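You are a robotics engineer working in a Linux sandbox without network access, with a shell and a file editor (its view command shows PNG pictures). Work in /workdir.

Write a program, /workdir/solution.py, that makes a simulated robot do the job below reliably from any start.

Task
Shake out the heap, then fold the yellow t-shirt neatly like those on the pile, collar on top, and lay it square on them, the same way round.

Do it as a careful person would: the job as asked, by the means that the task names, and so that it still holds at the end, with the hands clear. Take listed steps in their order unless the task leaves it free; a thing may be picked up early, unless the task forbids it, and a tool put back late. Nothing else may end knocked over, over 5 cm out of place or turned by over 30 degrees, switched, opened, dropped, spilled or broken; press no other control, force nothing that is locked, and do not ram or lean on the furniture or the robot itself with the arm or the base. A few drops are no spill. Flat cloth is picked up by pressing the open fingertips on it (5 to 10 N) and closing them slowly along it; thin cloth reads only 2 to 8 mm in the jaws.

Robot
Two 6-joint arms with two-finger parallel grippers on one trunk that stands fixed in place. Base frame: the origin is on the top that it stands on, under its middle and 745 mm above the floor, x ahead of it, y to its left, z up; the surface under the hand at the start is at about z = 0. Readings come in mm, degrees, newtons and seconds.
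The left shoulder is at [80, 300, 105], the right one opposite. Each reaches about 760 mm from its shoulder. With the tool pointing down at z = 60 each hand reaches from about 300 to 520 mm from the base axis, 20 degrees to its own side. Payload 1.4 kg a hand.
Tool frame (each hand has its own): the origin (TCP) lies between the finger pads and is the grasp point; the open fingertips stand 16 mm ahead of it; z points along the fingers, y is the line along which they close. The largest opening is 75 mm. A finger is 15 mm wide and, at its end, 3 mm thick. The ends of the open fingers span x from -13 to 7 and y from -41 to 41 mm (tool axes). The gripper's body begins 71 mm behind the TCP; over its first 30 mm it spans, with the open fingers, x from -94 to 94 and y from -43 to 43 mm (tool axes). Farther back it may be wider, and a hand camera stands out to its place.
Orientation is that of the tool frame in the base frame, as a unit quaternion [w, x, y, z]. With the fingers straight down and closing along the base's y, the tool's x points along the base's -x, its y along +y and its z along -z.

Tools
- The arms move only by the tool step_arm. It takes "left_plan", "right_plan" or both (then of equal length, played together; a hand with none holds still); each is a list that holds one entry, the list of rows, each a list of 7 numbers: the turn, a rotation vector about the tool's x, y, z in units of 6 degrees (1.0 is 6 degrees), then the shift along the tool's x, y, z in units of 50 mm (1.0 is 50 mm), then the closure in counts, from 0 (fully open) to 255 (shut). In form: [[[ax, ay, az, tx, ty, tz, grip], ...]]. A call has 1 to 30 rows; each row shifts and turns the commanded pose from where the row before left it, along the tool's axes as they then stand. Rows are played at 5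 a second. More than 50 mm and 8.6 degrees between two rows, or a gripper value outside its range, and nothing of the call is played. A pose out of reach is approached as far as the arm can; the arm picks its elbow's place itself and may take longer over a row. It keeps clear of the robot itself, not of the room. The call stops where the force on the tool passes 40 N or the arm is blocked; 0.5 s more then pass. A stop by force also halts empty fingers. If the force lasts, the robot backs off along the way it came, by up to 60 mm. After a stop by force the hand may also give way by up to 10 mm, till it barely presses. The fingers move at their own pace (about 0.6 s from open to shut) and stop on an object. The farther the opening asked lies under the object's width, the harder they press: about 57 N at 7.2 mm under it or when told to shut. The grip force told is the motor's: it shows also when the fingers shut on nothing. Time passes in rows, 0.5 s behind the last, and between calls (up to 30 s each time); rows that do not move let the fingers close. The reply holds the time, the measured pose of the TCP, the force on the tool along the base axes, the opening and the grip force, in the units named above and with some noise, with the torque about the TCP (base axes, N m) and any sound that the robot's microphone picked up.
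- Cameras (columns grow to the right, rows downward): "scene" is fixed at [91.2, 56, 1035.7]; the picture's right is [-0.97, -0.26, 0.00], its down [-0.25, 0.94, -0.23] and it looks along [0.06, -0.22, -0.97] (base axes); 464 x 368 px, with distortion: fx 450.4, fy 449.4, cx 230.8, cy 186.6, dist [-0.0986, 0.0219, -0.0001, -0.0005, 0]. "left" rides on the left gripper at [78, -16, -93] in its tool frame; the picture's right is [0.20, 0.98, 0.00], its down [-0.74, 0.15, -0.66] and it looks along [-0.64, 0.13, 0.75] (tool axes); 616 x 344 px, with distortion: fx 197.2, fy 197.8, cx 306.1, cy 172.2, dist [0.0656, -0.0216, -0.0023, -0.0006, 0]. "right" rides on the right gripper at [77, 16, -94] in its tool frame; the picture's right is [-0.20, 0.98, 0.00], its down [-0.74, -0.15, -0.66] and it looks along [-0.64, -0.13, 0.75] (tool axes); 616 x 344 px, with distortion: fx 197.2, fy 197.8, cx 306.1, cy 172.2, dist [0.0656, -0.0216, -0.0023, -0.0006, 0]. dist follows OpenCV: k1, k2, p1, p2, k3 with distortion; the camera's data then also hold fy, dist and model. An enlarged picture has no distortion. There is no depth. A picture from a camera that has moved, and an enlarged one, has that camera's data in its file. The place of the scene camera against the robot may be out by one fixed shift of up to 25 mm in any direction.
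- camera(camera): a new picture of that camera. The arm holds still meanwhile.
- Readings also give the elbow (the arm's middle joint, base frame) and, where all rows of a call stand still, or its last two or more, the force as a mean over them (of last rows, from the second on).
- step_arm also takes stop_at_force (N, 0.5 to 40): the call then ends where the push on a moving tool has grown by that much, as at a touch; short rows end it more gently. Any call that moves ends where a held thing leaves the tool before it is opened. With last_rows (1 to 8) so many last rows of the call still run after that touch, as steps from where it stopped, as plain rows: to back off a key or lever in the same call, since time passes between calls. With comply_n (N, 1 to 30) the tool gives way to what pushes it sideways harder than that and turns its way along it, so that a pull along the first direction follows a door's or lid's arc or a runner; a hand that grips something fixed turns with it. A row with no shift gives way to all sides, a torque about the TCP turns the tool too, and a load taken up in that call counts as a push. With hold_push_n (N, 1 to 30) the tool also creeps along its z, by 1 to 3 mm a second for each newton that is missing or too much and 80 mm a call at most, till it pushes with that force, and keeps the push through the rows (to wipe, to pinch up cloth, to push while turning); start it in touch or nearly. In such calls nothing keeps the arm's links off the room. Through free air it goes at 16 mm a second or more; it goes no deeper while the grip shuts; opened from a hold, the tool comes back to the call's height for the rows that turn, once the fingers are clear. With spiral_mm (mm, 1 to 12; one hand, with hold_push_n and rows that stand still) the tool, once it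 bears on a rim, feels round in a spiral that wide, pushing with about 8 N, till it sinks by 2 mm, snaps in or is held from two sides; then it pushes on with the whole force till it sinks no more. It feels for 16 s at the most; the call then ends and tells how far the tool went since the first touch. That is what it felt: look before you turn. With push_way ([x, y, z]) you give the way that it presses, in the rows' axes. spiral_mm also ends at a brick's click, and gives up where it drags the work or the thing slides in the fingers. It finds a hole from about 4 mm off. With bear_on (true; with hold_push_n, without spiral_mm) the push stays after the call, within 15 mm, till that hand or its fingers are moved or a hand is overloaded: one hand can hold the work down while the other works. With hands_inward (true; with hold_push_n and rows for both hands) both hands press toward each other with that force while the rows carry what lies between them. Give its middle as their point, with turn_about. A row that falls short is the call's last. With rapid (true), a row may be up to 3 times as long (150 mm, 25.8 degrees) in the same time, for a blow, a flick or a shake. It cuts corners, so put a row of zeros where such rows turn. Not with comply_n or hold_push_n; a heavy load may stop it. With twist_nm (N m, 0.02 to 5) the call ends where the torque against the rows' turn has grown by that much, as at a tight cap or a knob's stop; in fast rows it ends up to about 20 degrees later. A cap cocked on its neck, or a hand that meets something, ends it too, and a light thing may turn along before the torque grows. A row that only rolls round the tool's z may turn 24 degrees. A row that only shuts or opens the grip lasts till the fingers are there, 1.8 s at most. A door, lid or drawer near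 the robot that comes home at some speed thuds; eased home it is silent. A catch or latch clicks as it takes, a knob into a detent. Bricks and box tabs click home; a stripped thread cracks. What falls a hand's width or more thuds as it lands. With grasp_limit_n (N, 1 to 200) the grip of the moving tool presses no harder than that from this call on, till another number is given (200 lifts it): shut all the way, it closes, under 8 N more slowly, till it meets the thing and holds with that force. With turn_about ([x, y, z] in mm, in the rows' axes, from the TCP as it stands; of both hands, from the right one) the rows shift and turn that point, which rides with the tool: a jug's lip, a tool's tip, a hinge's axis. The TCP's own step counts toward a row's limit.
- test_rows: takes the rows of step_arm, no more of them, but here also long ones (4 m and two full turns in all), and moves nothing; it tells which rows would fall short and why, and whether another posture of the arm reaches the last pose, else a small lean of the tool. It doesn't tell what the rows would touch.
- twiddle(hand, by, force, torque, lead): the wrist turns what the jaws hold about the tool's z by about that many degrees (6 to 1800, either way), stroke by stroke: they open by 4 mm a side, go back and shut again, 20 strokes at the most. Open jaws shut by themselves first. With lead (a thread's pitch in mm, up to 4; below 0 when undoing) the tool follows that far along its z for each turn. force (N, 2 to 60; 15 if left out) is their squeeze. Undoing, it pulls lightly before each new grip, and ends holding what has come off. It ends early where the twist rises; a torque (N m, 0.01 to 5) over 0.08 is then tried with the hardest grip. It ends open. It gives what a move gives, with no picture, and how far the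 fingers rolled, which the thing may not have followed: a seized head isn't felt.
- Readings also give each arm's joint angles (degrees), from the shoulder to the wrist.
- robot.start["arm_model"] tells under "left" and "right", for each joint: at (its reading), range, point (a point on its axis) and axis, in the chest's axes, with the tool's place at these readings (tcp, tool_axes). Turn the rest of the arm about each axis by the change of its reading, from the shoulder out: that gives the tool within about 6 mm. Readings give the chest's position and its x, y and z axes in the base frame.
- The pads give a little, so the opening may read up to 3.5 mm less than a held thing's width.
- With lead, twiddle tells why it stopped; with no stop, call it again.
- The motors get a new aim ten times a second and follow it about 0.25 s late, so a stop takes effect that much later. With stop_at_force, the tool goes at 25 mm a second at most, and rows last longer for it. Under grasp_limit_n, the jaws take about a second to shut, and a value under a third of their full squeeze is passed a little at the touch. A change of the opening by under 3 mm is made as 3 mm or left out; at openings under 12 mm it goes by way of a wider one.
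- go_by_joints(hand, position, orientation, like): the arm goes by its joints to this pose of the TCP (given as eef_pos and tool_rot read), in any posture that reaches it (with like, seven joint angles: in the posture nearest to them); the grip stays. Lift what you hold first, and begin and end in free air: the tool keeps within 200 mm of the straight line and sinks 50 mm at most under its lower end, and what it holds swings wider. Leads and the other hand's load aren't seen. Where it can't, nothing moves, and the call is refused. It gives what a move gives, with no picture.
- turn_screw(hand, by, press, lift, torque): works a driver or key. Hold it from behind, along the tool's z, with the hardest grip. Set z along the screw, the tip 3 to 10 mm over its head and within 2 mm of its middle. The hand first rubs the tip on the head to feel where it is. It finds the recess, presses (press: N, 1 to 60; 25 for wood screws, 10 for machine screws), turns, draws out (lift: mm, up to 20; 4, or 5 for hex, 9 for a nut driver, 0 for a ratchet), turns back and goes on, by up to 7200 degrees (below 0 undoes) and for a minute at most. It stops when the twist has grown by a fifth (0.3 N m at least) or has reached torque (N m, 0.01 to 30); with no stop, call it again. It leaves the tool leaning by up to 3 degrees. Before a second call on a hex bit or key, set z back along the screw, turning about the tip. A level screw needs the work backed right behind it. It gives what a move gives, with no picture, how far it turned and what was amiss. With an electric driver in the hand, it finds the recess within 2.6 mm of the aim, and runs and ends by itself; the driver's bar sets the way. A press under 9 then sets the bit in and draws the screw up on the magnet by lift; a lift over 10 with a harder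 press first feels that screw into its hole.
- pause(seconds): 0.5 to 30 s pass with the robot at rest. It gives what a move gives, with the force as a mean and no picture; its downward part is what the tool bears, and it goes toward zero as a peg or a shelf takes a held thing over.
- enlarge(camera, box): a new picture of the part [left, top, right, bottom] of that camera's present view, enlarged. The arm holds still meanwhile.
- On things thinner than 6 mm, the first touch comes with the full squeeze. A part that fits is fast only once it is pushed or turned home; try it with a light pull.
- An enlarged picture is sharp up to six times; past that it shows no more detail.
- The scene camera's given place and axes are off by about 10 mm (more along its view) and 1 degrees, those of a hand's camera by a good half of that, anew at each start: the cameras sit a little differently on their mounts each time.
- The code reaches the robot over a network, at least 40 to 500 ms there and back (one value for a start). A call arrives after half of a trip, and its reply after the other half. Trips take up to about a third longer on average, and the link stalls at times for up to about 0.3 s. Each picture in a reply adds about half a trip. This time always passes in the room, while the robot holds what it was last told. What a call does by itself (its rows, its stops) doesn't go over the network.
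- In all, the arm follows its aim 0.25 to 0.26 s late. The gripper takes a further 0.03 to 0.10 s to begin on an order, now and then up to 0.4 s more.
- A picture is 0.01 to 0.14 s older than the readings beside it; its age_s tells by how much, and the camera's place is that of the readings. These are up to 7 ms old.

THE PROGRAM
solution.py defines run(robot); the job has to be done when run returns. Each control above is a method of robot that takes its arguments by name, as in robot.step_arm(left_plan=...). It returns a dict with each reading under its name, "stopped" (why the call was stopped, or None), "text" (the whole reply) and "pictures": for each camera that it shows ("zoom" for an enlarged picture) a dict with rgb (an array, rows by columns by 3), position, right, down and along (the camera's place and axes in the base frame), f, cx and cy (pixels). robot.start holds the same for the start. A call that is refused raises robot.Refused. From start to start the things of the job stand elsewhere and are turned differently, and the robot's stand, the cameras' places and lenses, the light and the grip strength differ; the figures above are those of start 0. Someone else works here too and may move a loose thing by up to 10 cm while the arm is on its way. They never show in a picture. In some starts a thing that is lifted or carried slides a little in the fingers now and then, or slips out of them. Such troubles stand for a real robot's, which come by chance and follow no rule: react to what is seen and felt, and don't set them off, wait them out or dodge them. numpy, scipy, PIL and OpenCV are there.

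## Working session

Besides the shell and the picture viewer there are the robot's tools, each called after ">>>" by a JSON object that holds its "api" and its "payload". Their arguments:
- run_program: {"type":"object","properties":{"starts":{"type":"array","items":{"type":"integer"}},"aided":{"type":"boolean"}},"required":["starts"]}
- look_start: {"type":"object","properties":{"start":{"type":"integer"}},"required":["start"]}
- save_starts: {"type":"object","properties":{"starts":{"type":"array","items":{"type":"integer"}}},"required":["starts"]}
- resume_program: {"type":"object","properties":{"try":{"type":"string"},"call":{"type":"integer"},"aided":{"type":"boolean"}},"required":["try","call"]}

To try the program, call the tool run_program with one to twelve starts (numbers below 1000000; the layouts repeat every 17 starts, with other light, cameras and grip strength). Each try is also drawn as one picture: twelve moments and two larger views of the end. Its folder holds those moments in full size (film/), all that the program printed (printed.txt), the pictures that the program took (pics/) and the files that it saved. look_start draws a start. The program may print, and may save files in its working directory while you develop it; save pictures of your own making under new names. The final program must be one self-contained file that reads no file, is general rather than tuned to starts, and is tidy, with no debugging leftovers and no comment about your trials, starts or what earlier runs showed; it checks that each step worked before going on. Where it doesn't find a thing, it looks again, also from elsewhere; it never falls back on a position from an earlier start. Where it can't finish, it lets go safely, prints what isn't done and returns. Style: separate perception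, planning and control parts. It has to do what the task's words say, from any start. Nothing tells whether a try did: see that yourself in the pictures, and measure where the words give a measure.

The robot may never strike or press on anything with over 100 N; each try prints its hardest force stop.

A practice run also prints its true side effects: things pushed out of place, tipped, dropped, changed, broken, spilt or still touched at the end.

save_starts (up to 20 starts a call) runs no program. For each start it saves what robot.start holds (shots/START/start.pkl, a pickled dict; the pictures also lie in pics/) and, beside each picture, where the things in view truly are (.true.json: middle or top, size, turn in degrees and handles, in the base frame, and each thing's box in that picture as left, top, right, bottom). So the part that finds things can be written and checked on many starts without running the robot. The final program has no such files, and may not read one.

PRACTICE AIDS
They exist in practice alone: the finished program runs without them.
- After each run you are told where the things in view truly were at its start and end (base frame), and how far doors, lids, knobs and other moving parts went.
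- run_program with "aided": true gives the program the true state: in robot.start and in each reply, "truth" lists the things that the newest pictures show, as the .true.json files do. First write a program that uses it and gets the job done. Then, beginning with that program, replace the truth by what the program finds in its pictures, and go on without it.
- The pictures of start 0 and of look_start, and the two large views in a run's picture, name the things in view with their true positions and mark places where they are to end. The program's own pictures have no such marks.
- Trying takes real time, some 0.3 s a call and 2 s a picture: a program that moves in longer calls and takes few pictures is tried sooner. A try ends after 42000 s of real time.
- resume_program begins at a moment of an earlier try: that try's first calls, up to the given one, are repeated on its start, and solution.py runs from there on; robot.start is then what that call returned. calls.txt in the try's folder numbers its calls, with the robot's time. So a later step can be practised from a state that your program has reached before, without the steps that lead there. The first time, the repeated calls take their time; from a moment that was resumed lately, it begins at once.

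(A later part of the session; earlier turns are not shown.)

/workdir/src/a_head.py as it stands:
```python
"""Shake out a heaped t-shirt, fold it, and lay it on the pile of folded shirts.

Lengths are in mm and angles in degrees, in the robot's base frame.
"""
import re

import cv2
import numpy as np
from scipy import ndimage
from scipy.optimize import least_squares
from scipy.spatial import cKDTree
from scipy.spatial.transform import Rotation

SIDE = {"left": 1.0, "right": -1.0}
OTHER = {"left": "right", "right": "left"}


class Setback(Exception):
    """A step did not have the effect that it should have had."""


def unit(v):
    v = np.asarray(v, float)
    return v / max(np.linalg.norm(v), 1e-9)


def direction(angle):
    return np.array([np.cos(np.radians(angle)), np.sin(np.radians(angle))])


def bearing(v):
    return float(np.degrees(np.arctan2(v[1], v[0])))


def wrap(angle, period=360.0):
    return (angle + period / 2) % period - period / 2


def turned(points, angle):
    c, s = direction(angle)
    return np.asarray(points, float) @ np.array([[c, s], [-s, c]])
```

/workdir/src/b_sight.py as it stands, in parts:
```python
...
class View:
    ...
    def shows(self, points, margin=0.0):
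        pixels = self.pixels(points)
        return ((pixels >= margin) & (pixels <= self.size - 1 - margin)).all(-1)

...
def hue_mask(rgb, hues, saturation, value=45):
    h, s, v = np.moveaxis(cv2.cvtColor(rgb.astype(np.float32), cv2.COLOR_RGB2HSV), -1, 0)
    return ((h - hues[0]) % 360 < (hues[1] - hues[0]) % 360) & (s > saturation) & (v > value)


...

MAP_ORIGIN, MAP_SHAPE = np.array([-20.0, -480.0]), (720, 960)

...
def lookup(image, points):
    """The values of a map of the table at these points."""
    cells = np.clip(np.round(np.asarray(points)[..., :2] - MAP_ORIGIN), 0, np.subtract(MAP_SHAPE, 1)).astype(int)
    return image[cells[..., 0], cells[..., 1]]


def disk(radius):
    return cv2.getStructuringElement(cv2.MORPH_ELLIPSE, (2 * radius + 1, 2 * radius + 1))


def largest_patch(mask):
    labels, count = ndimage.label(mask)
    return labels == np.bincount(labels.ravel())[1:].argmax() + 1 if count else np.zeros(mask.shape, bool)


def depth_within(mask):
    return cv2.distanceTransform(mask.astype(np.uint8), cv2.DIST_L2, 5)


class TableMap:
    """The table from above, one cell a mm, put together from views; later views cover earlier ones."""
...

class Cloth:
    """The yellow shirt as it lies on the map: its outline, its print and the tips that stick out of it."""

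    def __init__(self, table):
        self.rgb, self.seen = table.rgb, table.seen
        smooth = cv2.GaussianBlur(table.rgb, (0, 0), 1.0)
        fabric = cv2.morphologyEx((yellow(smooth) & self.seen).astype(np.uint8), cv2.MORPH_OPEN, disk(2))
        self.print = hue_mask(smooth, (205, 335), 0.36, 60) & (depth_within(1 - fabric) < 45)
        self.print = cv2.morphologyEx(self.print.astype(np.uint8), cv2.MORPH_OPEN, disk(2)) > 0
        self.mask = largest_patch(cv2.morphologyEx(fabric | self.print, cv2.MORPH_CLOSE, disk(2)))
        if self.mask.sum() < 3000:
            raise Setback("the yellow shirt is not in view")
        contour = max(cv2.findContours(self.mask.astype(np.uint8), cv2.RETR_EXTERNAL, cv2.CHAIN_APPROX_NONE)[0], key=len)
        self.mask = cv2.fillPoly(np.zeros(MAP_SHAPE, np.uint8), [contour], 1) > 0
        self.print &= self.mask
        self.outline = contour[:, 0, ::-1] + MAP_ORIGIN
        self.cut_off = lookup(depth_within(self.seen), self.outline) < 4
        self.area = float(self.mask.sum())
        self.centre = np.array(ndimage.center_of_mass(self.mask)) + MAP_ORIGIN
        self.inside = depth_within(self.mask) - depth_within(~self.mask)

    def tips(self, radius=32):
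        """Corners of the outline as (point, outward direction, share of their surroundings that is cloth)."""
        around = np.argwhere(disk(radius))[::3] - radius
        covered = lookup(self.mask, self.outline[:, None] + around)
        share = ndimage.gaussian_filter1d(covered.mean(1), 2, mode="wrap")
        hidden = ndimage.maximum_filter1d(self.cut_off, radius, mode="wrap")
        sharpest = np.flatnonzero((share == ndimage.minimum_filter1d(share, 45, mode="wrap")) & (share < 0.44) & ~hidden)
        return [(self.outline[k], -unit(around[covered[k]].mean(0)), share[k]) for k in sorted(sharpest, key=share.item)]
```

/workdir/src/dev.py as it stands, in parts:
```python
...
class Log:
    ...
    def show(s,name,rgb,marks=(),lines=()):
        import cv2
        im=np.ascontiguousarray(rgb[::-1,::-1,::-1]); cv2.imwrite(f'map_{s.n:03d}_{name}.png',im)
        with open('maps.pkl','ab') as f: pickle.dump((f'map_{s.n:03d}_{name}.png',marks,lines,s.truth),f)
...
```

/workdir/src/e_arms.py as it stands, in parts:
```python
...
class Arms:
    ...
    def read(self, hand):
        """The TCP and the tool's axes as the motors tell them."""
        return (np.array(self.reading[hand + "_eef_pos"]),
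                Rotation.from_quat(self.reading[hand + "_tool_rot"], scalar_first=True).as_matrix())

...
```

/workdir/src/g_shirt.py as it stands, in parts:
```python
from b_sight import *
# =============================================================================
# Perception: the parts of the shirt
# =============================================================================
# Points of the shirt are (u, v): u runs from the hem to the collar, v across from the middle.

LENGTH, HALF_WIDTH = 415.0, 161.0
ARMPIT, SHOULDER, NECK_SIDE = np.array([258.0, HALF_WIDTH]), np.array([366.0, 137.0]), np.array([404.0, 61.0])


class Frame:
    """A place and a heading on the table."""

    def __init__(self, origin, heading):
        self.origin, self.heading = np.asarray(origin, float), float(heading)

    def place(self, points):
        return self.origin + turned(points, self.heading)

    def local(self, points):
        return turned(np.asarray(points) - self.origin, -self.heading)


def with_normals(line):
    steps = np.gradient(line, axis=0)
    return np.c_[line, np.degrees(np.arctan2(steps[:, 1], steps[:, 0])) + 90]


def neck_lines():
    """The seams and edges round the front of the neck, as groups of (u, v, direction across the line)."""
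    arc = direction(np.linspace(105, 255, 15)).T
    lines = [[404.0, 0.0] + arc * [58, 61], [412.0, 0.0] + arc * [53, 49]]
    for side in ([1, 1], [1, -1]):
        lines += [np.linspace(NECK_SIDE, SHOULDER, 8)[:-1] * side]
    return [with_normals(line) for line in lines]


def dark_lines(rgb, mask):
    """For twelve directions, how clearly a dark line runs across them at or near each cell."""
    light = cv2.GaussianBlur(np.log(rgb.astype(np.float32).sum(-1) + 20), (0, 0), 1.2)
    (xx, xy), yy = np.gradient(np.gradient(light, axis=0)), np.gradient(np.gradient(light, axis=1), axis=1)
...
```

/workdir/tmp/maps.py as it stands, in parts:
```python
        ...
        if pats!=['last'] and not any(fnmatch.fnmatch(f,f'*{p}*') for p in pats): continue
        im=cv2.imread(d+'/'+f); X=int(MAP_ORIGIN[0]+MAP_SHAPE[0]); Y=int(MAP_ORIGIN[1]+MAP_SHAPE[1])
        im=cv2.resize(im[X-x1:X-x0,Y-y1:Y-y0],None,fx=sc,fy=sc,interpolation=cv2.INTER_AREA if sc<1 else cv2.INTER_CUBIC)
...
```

View /workdir/tmp/a.png

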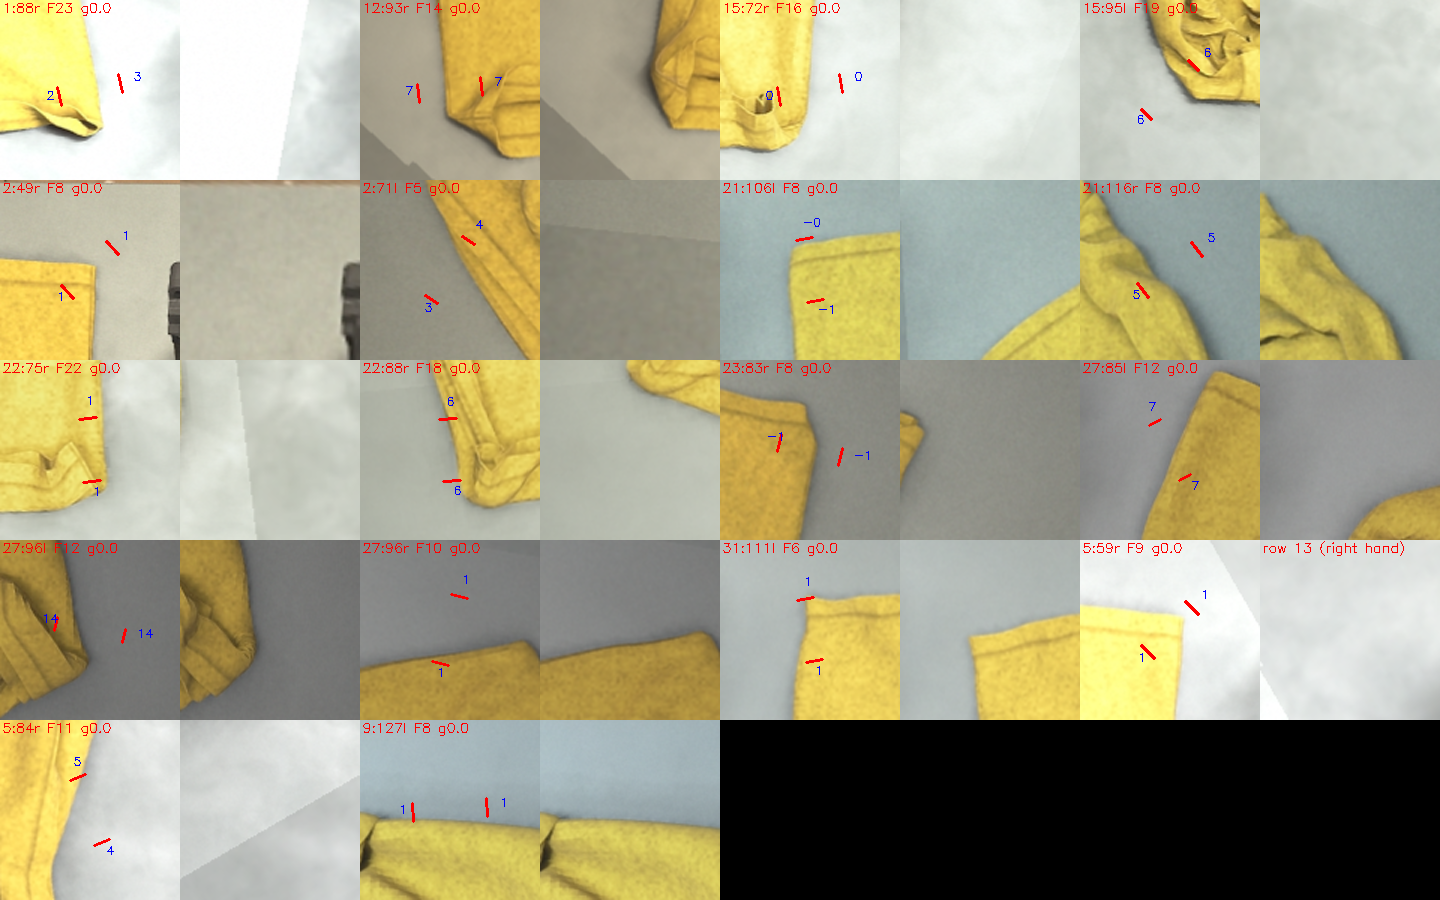

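```bash
cd /workdir
mkdir -p tmp/old && cp src/*.py tmp/old/ && python - <<'E'
import re
p='/workdir/src/b_sight.py'; s=open(p).read()
s=s.replace('MAP_ORIGIN, MAP_SHAPE = np.array([-20.0, -480.0]), (720, 960)','MAP_ORIGIN, MAP_SHAPE = np.array([-140.0, -900.0]), (840, 1800)')
s=s[:s.index('class Cloth:')]+'''class Patch:
    """The largest patch of a mask on the map: its outline, and how far inside it each cell lies."""

    def __init__(self, mask, seen, name):
        mask = largest_patch(cv2.morphologyEx((mask & seen).astype(np.uint8), cv2.MORPH_CLOSE, disk(2)))
        if mask.sum() < 1500:
            raise Setback(f"the {name} is not in view")
        contour = max(cv2.findContours(mask.astype(np.uint8), cv2.RETR_EXTERNAL, cv2.CHAIN_APPROX_NONE)[0], key=len)
        self.mask = cv2.fillPoly(np.zeros(MAP_SHAPE, np.uint8), [contour], 1) > 0
        self.seen = depth_within(seen) > 4
        self.outline = contour[:, 0, ::-1] + MAP_ORIGIN
        self.area = float(self.mask.sum())
        self.centre = np.argwhere(self.mask).mean(0) + MAP_ORIGIN
        self.inside = depth_within(self.mask) - depth_within(~self.mask)

    def tips(self, radius):
        """Corners of the outline as (point, outward direction, share of their surroundings that is covered)."""
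        around = np.argwhere(disk(radius))[::3] - radius
        covered = lookup(self.mask, self.outline[:, None] + around)
        share = ndimage.gaussian_filter1d(covered.mean(1), 2, mode="wrap")
        hidden = ndimage.maximum_filter1d(~lookup(self.seen, self.outline), radius, mode="wrap")
        sharpest = np.flatnonzero((share == ndimage.minimum_filter1d(share, 45, mode="wrap")) & (share < 0.44) & ~hidden)
        return [(self.outline[k], -unit(around[covered[k]].mean(0)), share[k]) for k in sorted(sharpest, key=share.item)]

    def edge(self, point, outward, breadth=6.0, reach=60.0):
        """Where the outline lies farthest out near a point; the point itself if that is out of view."""
        along, across = turned(self.outline - point, -bearing(outward)).T
        near = np.flatnonzero((abs(along) < reach) & (abs(across) < breadth))
        if not len(near):
            return point
        found = self.outline[near[along[near] > along[near].max() - 3]].mean(0)
        return found if lookup(self.seen, found) else point


def without_specks(mask):
    return cv2.morphologyEx(mask.astype(np.uint8), cv2.MORPH_OPEN, disk(2)) > 0


class Cloth(Patch):
    """A shirt of the given colour on the map, and the middle of its flower print if that shows."""

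    def __init__(self, table, colour=yellow, name="yellow shirt"):
        self.rgb = table.rgb  # DEV
        smooth = cv2.GaussianBlur(table.rgb, (0, 0), 1.0)
        fabric = without_specks(colour(smooth))
        petals = without_specks(hue_mask(smooth, (205, 265), 0.33, 60)) & (depth_within(~fabric) < 45)
        super().__init__(fabric | petals, table.seen, name)
        petals = np.argwhere(largest_patch(petals & self.mask))
        self.flower = petals.mean(0) + MAP_ORIGIN if len(petals) > 1500 else None
'''
s=s.replace('''MAP_ORIGIN, MAP_SHAPE''','''def pink(rgb):
    return hue_mask(rgb, (285, 2), 0.14, 60)


MAP_ORIGIN, MAP_SHAPE''',1)
open(p,'w').write(s)
open('/workdir/src/g_shirt.py','w').write('''from b_sight import *
# =============================================================================
# Perception: the shirt's shape
# =============================================================================
# Points of a shirt are (u, v): u runs from the hem to the collar, v across from the middle.

LENGTH, HALF_WIDTH = 415.0, 161.0
HALF_OUTLINE = np.array([(0, HALF_WIDTH), (258, HALF_WIDTH), (240, 195), (312, 231), (366, 137), (404, 61), (LENGTH, 53),
                         (404, 0)])
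FLOWER = np.array([275.0, 0.0])
SIDE_FOLD, CROSS_FOLD, PILE_TOP = 92.0, 188.0, 50.0
FOLDED_MIDDLE = np.array([(CROSS_FOLD + LENGTH) / 2, 0.0])


class Frame:
    """A place and a heading on the table."""

    def __init__(self, point, heading, local=(0.0, 0.0)):
        self.origin, self.heading = point - turned(local, heading), float(heading)

    def place(self, points):
        return self.origin + turned(points, self.heading)

    def local(self, points):
        return turned(np.asarray(points) - self.origin, -self.heading)

    def way(self, local):
        return unit(turned(local, self.heading))


def pattern(sides=(), start=0.0):
    """Points round a shirt whose `sides` (1, -1) are folded in, and whose part below u = `start` is folded away."""
    mask = np.zeros((500, 440), np.uint8)
    cv2.fillPoly(mask, [(np.vstack([HALF_OUTLINE, HALF_OUTLINE[::-1] * [1, -1]]) + [10, 250]).astype(np.int32)], 1)
    mask[:, :int(start) + 10] = 0
    for side in sides:
        mask[(np.arange(500) - 250) * side > SIDE_FOLD] = 0
    return cv2.findContours(mask, cv2.RETR_EXTERNAL, cv2.CHAIN_APPROX_NONE)[0][0][::8, 0] - [10.0, 250.0]


def match(patch, points, guess, shift=80, turn=25):
    """The frame near `guess` that lays a pattern's points on the outline, and the share of them that lie on it."""
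    middle = points.mean(0)
    steps = np.arange(-shift, shift + 1, 10.0)
    places = guess.place(middle) + np.stack(np.meshgrid(steps, steps), -1).reshape(-1, 2)
    trials = []
    for heading in guess.heading + np.arange(-turn, turn + 1, 5.0):
        laid = places[:, None] + turned(points - middle, heading)
        score = np.where(lookup(patch.seen, laid), np.exp(-(lookup(patch.inside, laid) / 12)**2), 0.5).mean(1)
        trials.append((score.max(), *places[score.argmax()], heading))

    def misses(values):
        cells = Frame(values[:2], values[2], middle).place(shown) - MAP_ORIGIN
        return ndimage.map_coordinates(patch.inside, cells.T, float, order=1, mode="nearest")

    values = np.array(max(trials)[1:])
    shown = points[lookup(patch.seen, Frame(values[:2], values[2], middle).place(points))]
    if len(shown) < len(points) / 4:
        return guess, 0.0
    values = least_squares(misses, values, loss="cauchy", f_scale=6.0, x_scale=[3.0, 3.0, 1.0]).x
    return Frame(values[:2], wrap(values[2]), middle), float((abs(misses(values)) < 10).mean())


def find_pile(views):
    """The frame of the top shirt on the pile, whose print lies off its middle towards the fold, and how well it fits."""
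    top = Cloth(TableMap(views, PILE_TOP - 6), pink, "pile")
    points = pattern((1, -1), CROSS_FOLD)
    frame, fit = match(top, points, Frame(top.centre, 0.0, FOLDED_MIDDLE), turn=180)
    if top.flower is None:
        return frame, 0.0
    both = [(frame, fit), match(top, points, Frame(frame.place(FOLDED_MIDDLE), frame.heading + 180, FOLDED_MIDDLE), 20, 10)]
    return min(both, key=lambda found: np.linalg.norm(found[0].local(top.flower) - FLOWER))
''')
p='/workdir/src/dev.py'; s=open(p).read()
s=s.replace("im=np.ascontiguousarray(rgb[::-1,::-1,::-1])","im=np.ascontiguousarray(rgb[120:,420:1380][::-1,::-1,::-1])")
open(p,'w').write(s)
p='/workdir/tmp/maps.py'; s=open(p).read()
s=s.replace("X=int(MAP_ORIGIN[0]+MAP_SHAPE[0]); Y=int(MAP_ORIGIN[1]+MAP_SHAPE[1])","X=700; Y=480")
open(p,'w').write(s)
E
cat tmp/lm.py; cat runs/015_start0/pics/*left.json | head -c 600; ls runs/015_start0/pics | tail -12
```

```text
import sys,glob,time; sys.path.insert(0,'/workdir/src')
from g_shirt import *
from dev import stream
class T: pass
def load(f):
    t=T(); t.rgb=np.ascontiguousarray(cv2.imread(f)[::-1,::-1,::-1]); t.seen=ndimage.binary_closing(t.rgb.max(-1)>0,iterations=2); return t
def each(pat):
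    for d in sorted(glob.glob('/workdir/runs/'+pat)):
        try: M=stream(d+'/maps.pkl')
        except FileNotFoundError: continue
        for f,marks,lines,truth in M:
            y=[t for t in truth or [] if 'yellow' in t['name']]
            yield d.split('/')[-1]+' '+f[4:-4],load(d+'/'+f),y[0] if y else None
{"position": [483.4, 283.0, 177.0], "right": [-0.1741, 0.9797, -0.0992], "down": [0.3287, 0.1528, 0.932], "along": [0.9282, 0.1297, -0.3487], "f": 197.2, "cx": 306.1, "cy": 172.2, "fy": 197.8, "dist": [0.0656, -0.0216, -0.0023, -0.0006, 0], "model": "radial", "age_s": 0.114}061_right.json
061_right.png
068_right.json
068_right.png
071_scene.json
071_scene.png
072_zoom.json
072_zoom.png
085_right.json
085_right.png
086_scene.json
086_scene.png
```

```bash
cd /workdir && ls && ls src tmp && wc -l src/*.py
```

```text
pics
runs
shots
solution.py
src
start0
tmp
src:
__pycache__
a_head.py
b_sight.py
c_reach.py
ctl0.py
d_calib.py
dev.py
e_arms.py
f_station.py
g_shirt.py
h_moves.py
kin.py
x_ops.py

tmp:
__pycache__
a.png
b.png
body.pkl
c1.py
c10.py
c11.py
c12.py
c13.py
c14.py
c15.py
c16.py
c17.py
c18.py
c2.py
c3.pkl
c3.py
c4.py
c5.py
c6.py
c7.py
c8.py
c9.py
dev_err.py
dry.sh
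err.txt
f_start0
f_start1
f_start10
f_start12
f_start13
f_start14
f_start15
f_start16
f_start2
f_start20
f_start21
f_start22
f_start23
f_start27
f_start3
f_start31
f_start33
f_start4
f_start5
f_start6
f_start7
f_start8
f_start9
fake.py
g.py
gaps.py
geo.py
k.py
last.py
lm.py
m.py
maps.py
mont.py
o1.txt
o2.txt
old
pin.py
sol013.py
why.py
   41 src/a_head.py
  154 src/b_sight.py
  310 src/c_reach.py
   41 src/ctl0.py
   71 src/d_calib.py
   51 src/dev.py
   99 src/e_arms.py
  145 src/f_station.py
   72 src/g_shirt.py
  129 src/h_moves.py
   30 src/kin.py
   38 src/x_ops.py
 1181 total
```

```bash
cd /workdir && cat src/a_head.py src/b_sight.py src/g_shirt.py
```

```text
"""Shake out a heaped t-shirt, fold it, and lay it on the pile of folded shirts.

Lengths are in mm and angles in degrees, in the robot's base frame.
"""
import re

import cv2
import numpy as np
from scipy import ndimage
from scipy.optimize import least_squares
from scipy.spatial import cKDTree
from scipy.spatial.transform import Rotation

SIDE = {"left": 1.0, "right": -1.0}
OTHER = {"left": "right", "right": "left"}


class Setback(Exception):
    """A step did not have the effect that it should have had."""


def unit(v):
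    v = np.asarray(v, float)
    return v / max(np.linalg.norm(v), 1e-9)


def direction(angle):
    return np.array([np.cos(np.radians(angle)), np.sin(np.radians(angle))])


def bearing(v):
    return float(np.degrees(np.arctan2(v[1], v[0])))


def wrap(angle, period=360.0):
    return (angle + period / 2) % period - period / 2


def turned(points, angle):
    c, s = direction(angle)
    return np.asarray(points, float) @ np.array([[c, s], [-s, c]])
from a_head import *
# =============================================================================
# Perception: cameras and the map of the table
# =============================================================================


class View:
    """A picture with its camera, whose place is corrected by a turn and a shift."""

    def __init__(self, picture, turn=np.eye(3), shift=np.zeros(3)):
        self.rgb = np.ascontiguousarray(picture["rgb"])
        self.position = turn @ picture["position"] + shift
        self.axes = np.array([picture["right"], picture["down"], picture["along"]]) @ turn.T
        self.focal = np.array([picture["f"], picture.get("fy", picture["f"])])
        self.centre = np.array([picture["cx"], picture["cy"]])
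        self.dist = np.array(picture.get("dist", np.zeros(5)), float)
        self.size = np.array(self.rgb.shape[1::-1])

    def pixels(self, points):
        """Where points show in the picture; those that the camera cannot see lie far outside it."""
        x, y, z = np.moveaxis((np.asarray(points) - self.position) @ self.axes.T, -1, 0)
        x, y = x / np.maximum(z, 1.0), y / np.maximum(z, 1.0)
        k1, k2, p1, p2, k3 = self.dist
        r2 = x * x + y * y
        scale = 1 + r2 * (k1 + r2 * (k2 + r2 * k3))
        bent = np.stack([x * scale + 2 * p1 * x * y + p2 * (r2 + 2 * x * x),
                         y * scale + 2 * p2 * x * y + p1 * (r2 + 2 * y * y)], -1)
        return np.where(((r2 < 3.2) & (z > 1))[..., None], bent * self.focal + self.centre, -1000.0)

    def shows(self, points, margin=0.0):
        pixels = self.pixels(points)
        return ((pixels >= margin) & (pixels <= self.size - 1 - margin)).all(-1)

    def rays(self, pixels):
        flat = (np.asarray(pixels, float).reshape(-1, 1, 2) - self.centre) / self.focal
        flat = cv2.undistortPoints(flat, np.eye(3), self.dist).reshape(-1, 2)
        return flat @ self.axes[:2] + self.axes[2]

    def on_level(self, pixels, z=0.0):
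        rays = self.rays(pixels)
        return self.position + rays * (z - self.position[2]) / np.minimum(rays[:, 2:], -1e-3)

    def sample(self, points, image=None):
        pixels = self.pixels(points).astype(np.float32)
        return cv2.remap(self.rgb if image is None else image, pixels, None, cv2.INTER_LINEAR,
                         borderMode=cv2.BORDER_REPLICATE)


def hue_mask(rgb, hues, saturation, value=45):
    h, s, v = np.moveaxis(cv2.cvtColor(rgb.astype(np.float32), cv2.COLOR_RGB2HSV), -1, 0)
    return ((h - hues[0]) % 360 < (hues[1] - hues[0]) % 360) & (s > saturation) & (v > value)


def yellow(rgb):
    """The yellow cloth; the hue that parts it from wood follows the picture's colour cast."""
    plain = rgb[hue_mask(rgb, (38, 72), 0.47) & (rgb.max(-1) < 252)]
    hue = np.median(cv2.cvtColor(plain[None].astype(np.float32), cv2.COLOR_RGB2HSV)[0, :, 0]) if len(plain) else 47.0
    return hue_mask(rgb, (hue - 7, 80), 0.27)


def pink(rgb):
    return hue_mask(rgb, (285, 2), 0.14, 60)


MAP_ORIGIN, MAP_SHAPE = np.array([-140.0, -900.0]), (840, 1800)


def map_points(z):
    x, y = np.indices(MAP_SHAPE, dtype=np.float32) + MAP_ORIGIN[:, None, None].astype(np.float32)
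    return np.stack([x, y, np.full_like(x, z)], -1)


def lookup(image, points):
    """The values of a map of the table at these points."""
    cells = np.clip(np.round(np.asarray(points)[..., :2] - MAP_ORIGIN), 0, np.subtract(MAP_SHAPE, 1)).astype(int)
    return image[cells[..., 0], cells[..., 1]]


def disk(radius):
    return cv2.getStructuringElement(cv2.MORPH_ELLIPSE, (2 * radius + 1, 2 * radius + 1))


def largest_patch(mask):
    labels, count = ndimage.label(mask)
    return labels == np.bincount(labels.ravel())[1:].argmax() + 1 if count else np.zeros(mask.shape, bool)


def depth_within(mask):
    return cv2.distanceTransform(mask.astype(np.uint8), cv2.DIST_L2, 5)


class TableMap:
    """The table from above, one cell a mm, put together from views; later views cover earlier ones."""

    def __init__(self, views, z=4.0):
        points = map_points(z)
        self.rgb, self.seen = np.zeros(MAP_SHAPE + (3,), np.uint8), np.zeros(MAP_SHAPE, bool)
        for view in views:
            rows, columns = np.nonzero(view.shows(points[::12, ::12], -12))
            if len(rows):
                part = np.s_[12 * rows.min():12 * rows.max() + 12, 12 * columns.min():12 * columns.max() + 12]
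                shown = view.shows(points[part], 1)
                self.rgb[part][shown], self.seen[part][shown] = view.sample(points[part])[shown], True


class Patch:
    """The largest patch of a mask on the map: its outline, and how far inside it each cell lies."""

    def __init__(self, mask, seen, name):
        mask = largest_patch(cv2.morphologyEx((mask & seen).astype(np.uint8), cv2.MORPH_CLOSE, disk(2)))
        if mask.sum() < 1500:
            raise Setback(f"the {name} is not in view")
        contour = max(cv2.findContours(mask.astype(np.uint8), cv2.RETR_EXTERNAL, cv2.CHAIN_APPROX_NONE)[0], key=len)
        self.mask = cv2.fillPoly(np.zeros(MAP_SHAPE, np.uint8), [contour], 1) > 0
        self.seen = depth_within(seen) > 4
        self.outline = contour[:, 0, ::-1] + MAP_ORIGIN
        self.area = float(self.mask.sum())
        self.centre = np.argwhere(self.mask).mean(0) + MAP_ORIGIN
        self.inside = depth_within(self.mask) - depth_within(~self.mask)

    def tips(self, radius):
        """Corners of the outline as (point, outward direction, share of their surroundings that is covered)."""
        around = np.argwhere(disk(radius))[::3] - radius
        covered = lookup(self.mask, self.outline[:, None] + around)
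        share = ndimage.gaussian_filter1d(covered.mean(1), 2, mode="wrap")
        hidden = ndimage.maximum_filter1d(~lookup(self.seen, self.outline), radius, mode="wrap")
        sharpest = np.flatnonzero((share == ndimage.minimum_filter1d(share, 45, mode="wrap")) & (share < 0.44) & ~hidden)
        return [(self.outline[k], -unit(around[covered[k]].mean(0)), share[k]) for k in sorted(sharpest, key=share.item)]

    def edge(self, point, outward, breadth=6.0, reach=60.0):
        """Where the outline lies farthest out near a point; the point itself if that is out of view."""
        along, across = turned(self.outline - point, -bearing(outward)).T
        near = np.flatnonzero((abs(along) < reach) & (abs(across) < breadth))
        if not len(near):
            return point
        found = self.outline[near[along[near] > along[near].max() - 3]].mean(0)
        return found if lookup(self.seen, found) else point


def without_specks(mask):
    return cv2.morphologyEx(mask.astype(np.uint8), cv2.MORPH_OPEN, disk(2)) > 0


class Cloth(Patch):
    """A shirt of the given colour on the map, and the middle of its flower print if that shows."""

    def __init__(self, table, colour=yellow, name="yellow shirt"):
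        self.rgb = table.rgb  # DEV
        smooth = cv2.GaussianBlur(table.rgb, (0, 0), 1.0)
        fabric = without_specks(colour(smooth))
        petals = without_specks(hue_mask(smooth, (205, 265), 0.33, 60)) & (depth_within(~fabric) < 45)
        super().__init__(fabric | petals, table.seen, name)
        petals = np.argwhere(largest_patch(petals & self.mask))
        self.flower = petals.mean(0) + MAP_ORIGIN if len(petals) > 1500 else None
from b_sight import *
# =============================================================================
# Perception: the shirt's shape
# =============================================================================
# Points of a shirt are (u, v): u runs from the hem to the collar, v across from the middle.

LENGTH, HALF_WIDTH = 415.0, 161.0
HALF_OUTLINE = np.array([(0, HALF_WIDTH), (258, HALF_WIDTH), (240, 195), (312, 231), (366, 137), (404, 61), (LENGTH, 53),
                         (404, 0)])
FLOWER = np.array([275.0, 0.0])
SIDE_FOLD, CROSS_FOLD, PILE_TOP = 92.0, 188.0, 50.0
FOLDED_MIDDLE = np.array([(CROSS_FOLD + LENGTH) / 2, 0.0])


class Frame:
    """A place and a heading on the table."""

    def __init__(self, point, heading, local=(0.0, 0.0)):
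        self.origin, self.heading = point - turned(local, heading), float(heading)

    def place(self, points):
        return self.origin + turned(points, self.heading)

    def local(self, points):
        return turned(np.asarray(points) - self.origin, -self.heading)

    def way(self, local):
        return unit(turned(local, self.heading))


def pattern(sides=(), start=0.0):
    """Points round a shirt whose `sides` (1, -1) are folded in, and whose part below u = `start` is folded away."""
    mask = np.zeros((500, 440), np.uint8)
    cv2.fillPoly(mask, [(np.vstack([HALF_OUTLINE, HALF_OUTLINE[::-1] * [1, -1]]) + [10, 250]).astype(np.int32)], 1)
    mask[:, :int(start) + 10] = 0
    for side in sides:
        mask[(np.arange(500) - 250) * side > SIDE_FOLD] = 0
    return cv2.findContours(mask, cv2.RETR_EXTERNAL, cv2.CHAIN_APPROX_NONE)[0][0][::8, 0] - [10.0, 250.0]


def match(patch, points, guess, shift=80, turn=25):
    """The frame near `guess` that lays a pattern's points on the outline, and the share of them that lie on it."""
    middle = points.mean(0)
    steps = np.arange(-shift, shift + 1, 10.0)
    places = guess.place(middle) + np.stack(np.meshgrid(steps, steps), -1).reshape(-1, 2)
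    trials = []
    for heading in guess.heading + np.arange(-turn, turn + 1, 5.0):
        laid = places[:, None] + turned(points - middle, heading)
        score = np.where(lookup(patch.seen, laid), np.exp(-(lookup(patch.inside, laid) / 12)**2), 0.5).mean(1)
        trials.append((score.max(), *places[score.argmax()], heading))

    def misses(values):
        cells = Frame(values[:2], values[2], middle).place(shown) - MAP_ORIGIN
        return ndimage.map_coordinates(patch.inside, cells.T, float, order=1, mode="nearest")

    values = np.array(max(trials)[1:])
    shown = points[lookup(patch.seen, Frame(values[:2], values[2], middle).place(points))]
    if len(shown) < len(points) / 4:
        return guess, 0.0
    values = least_squares(misses, values, loss="cauchy", f_scale=6.0, x_scale=[3.0, 3.0, 1.0]).x
    return Frame(values[:2], wrap(values[2]), middle), float((abs(misses(values)) < 10).mean())


def find_pile(views):
    """The frame of the top shirt on the pile, whose print lies off its middle towards the fold, and how well it fits."""
    top = Cloth(TableMap(views, PILE_TOP - 6), pink, "pile")
    points = pattern((1, -1), CROSS_FOLD)
    frame, fit = match(top, points, Frame(top.centre, 0.0, FOLDED_MIDDLE), turn=180)
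    if top.flower is None:
        return frame, 0.0
    both = [(frame, fit), match(top, points, Frame(frame.place(FOLDED_MIDDLE), frame.heading + 180, FOLDED_MIDDLE), 20, 10)]
    return min(both, key=lambda found: np.linalg.norm(found[0].local(top.flower) - FLOWER))
```

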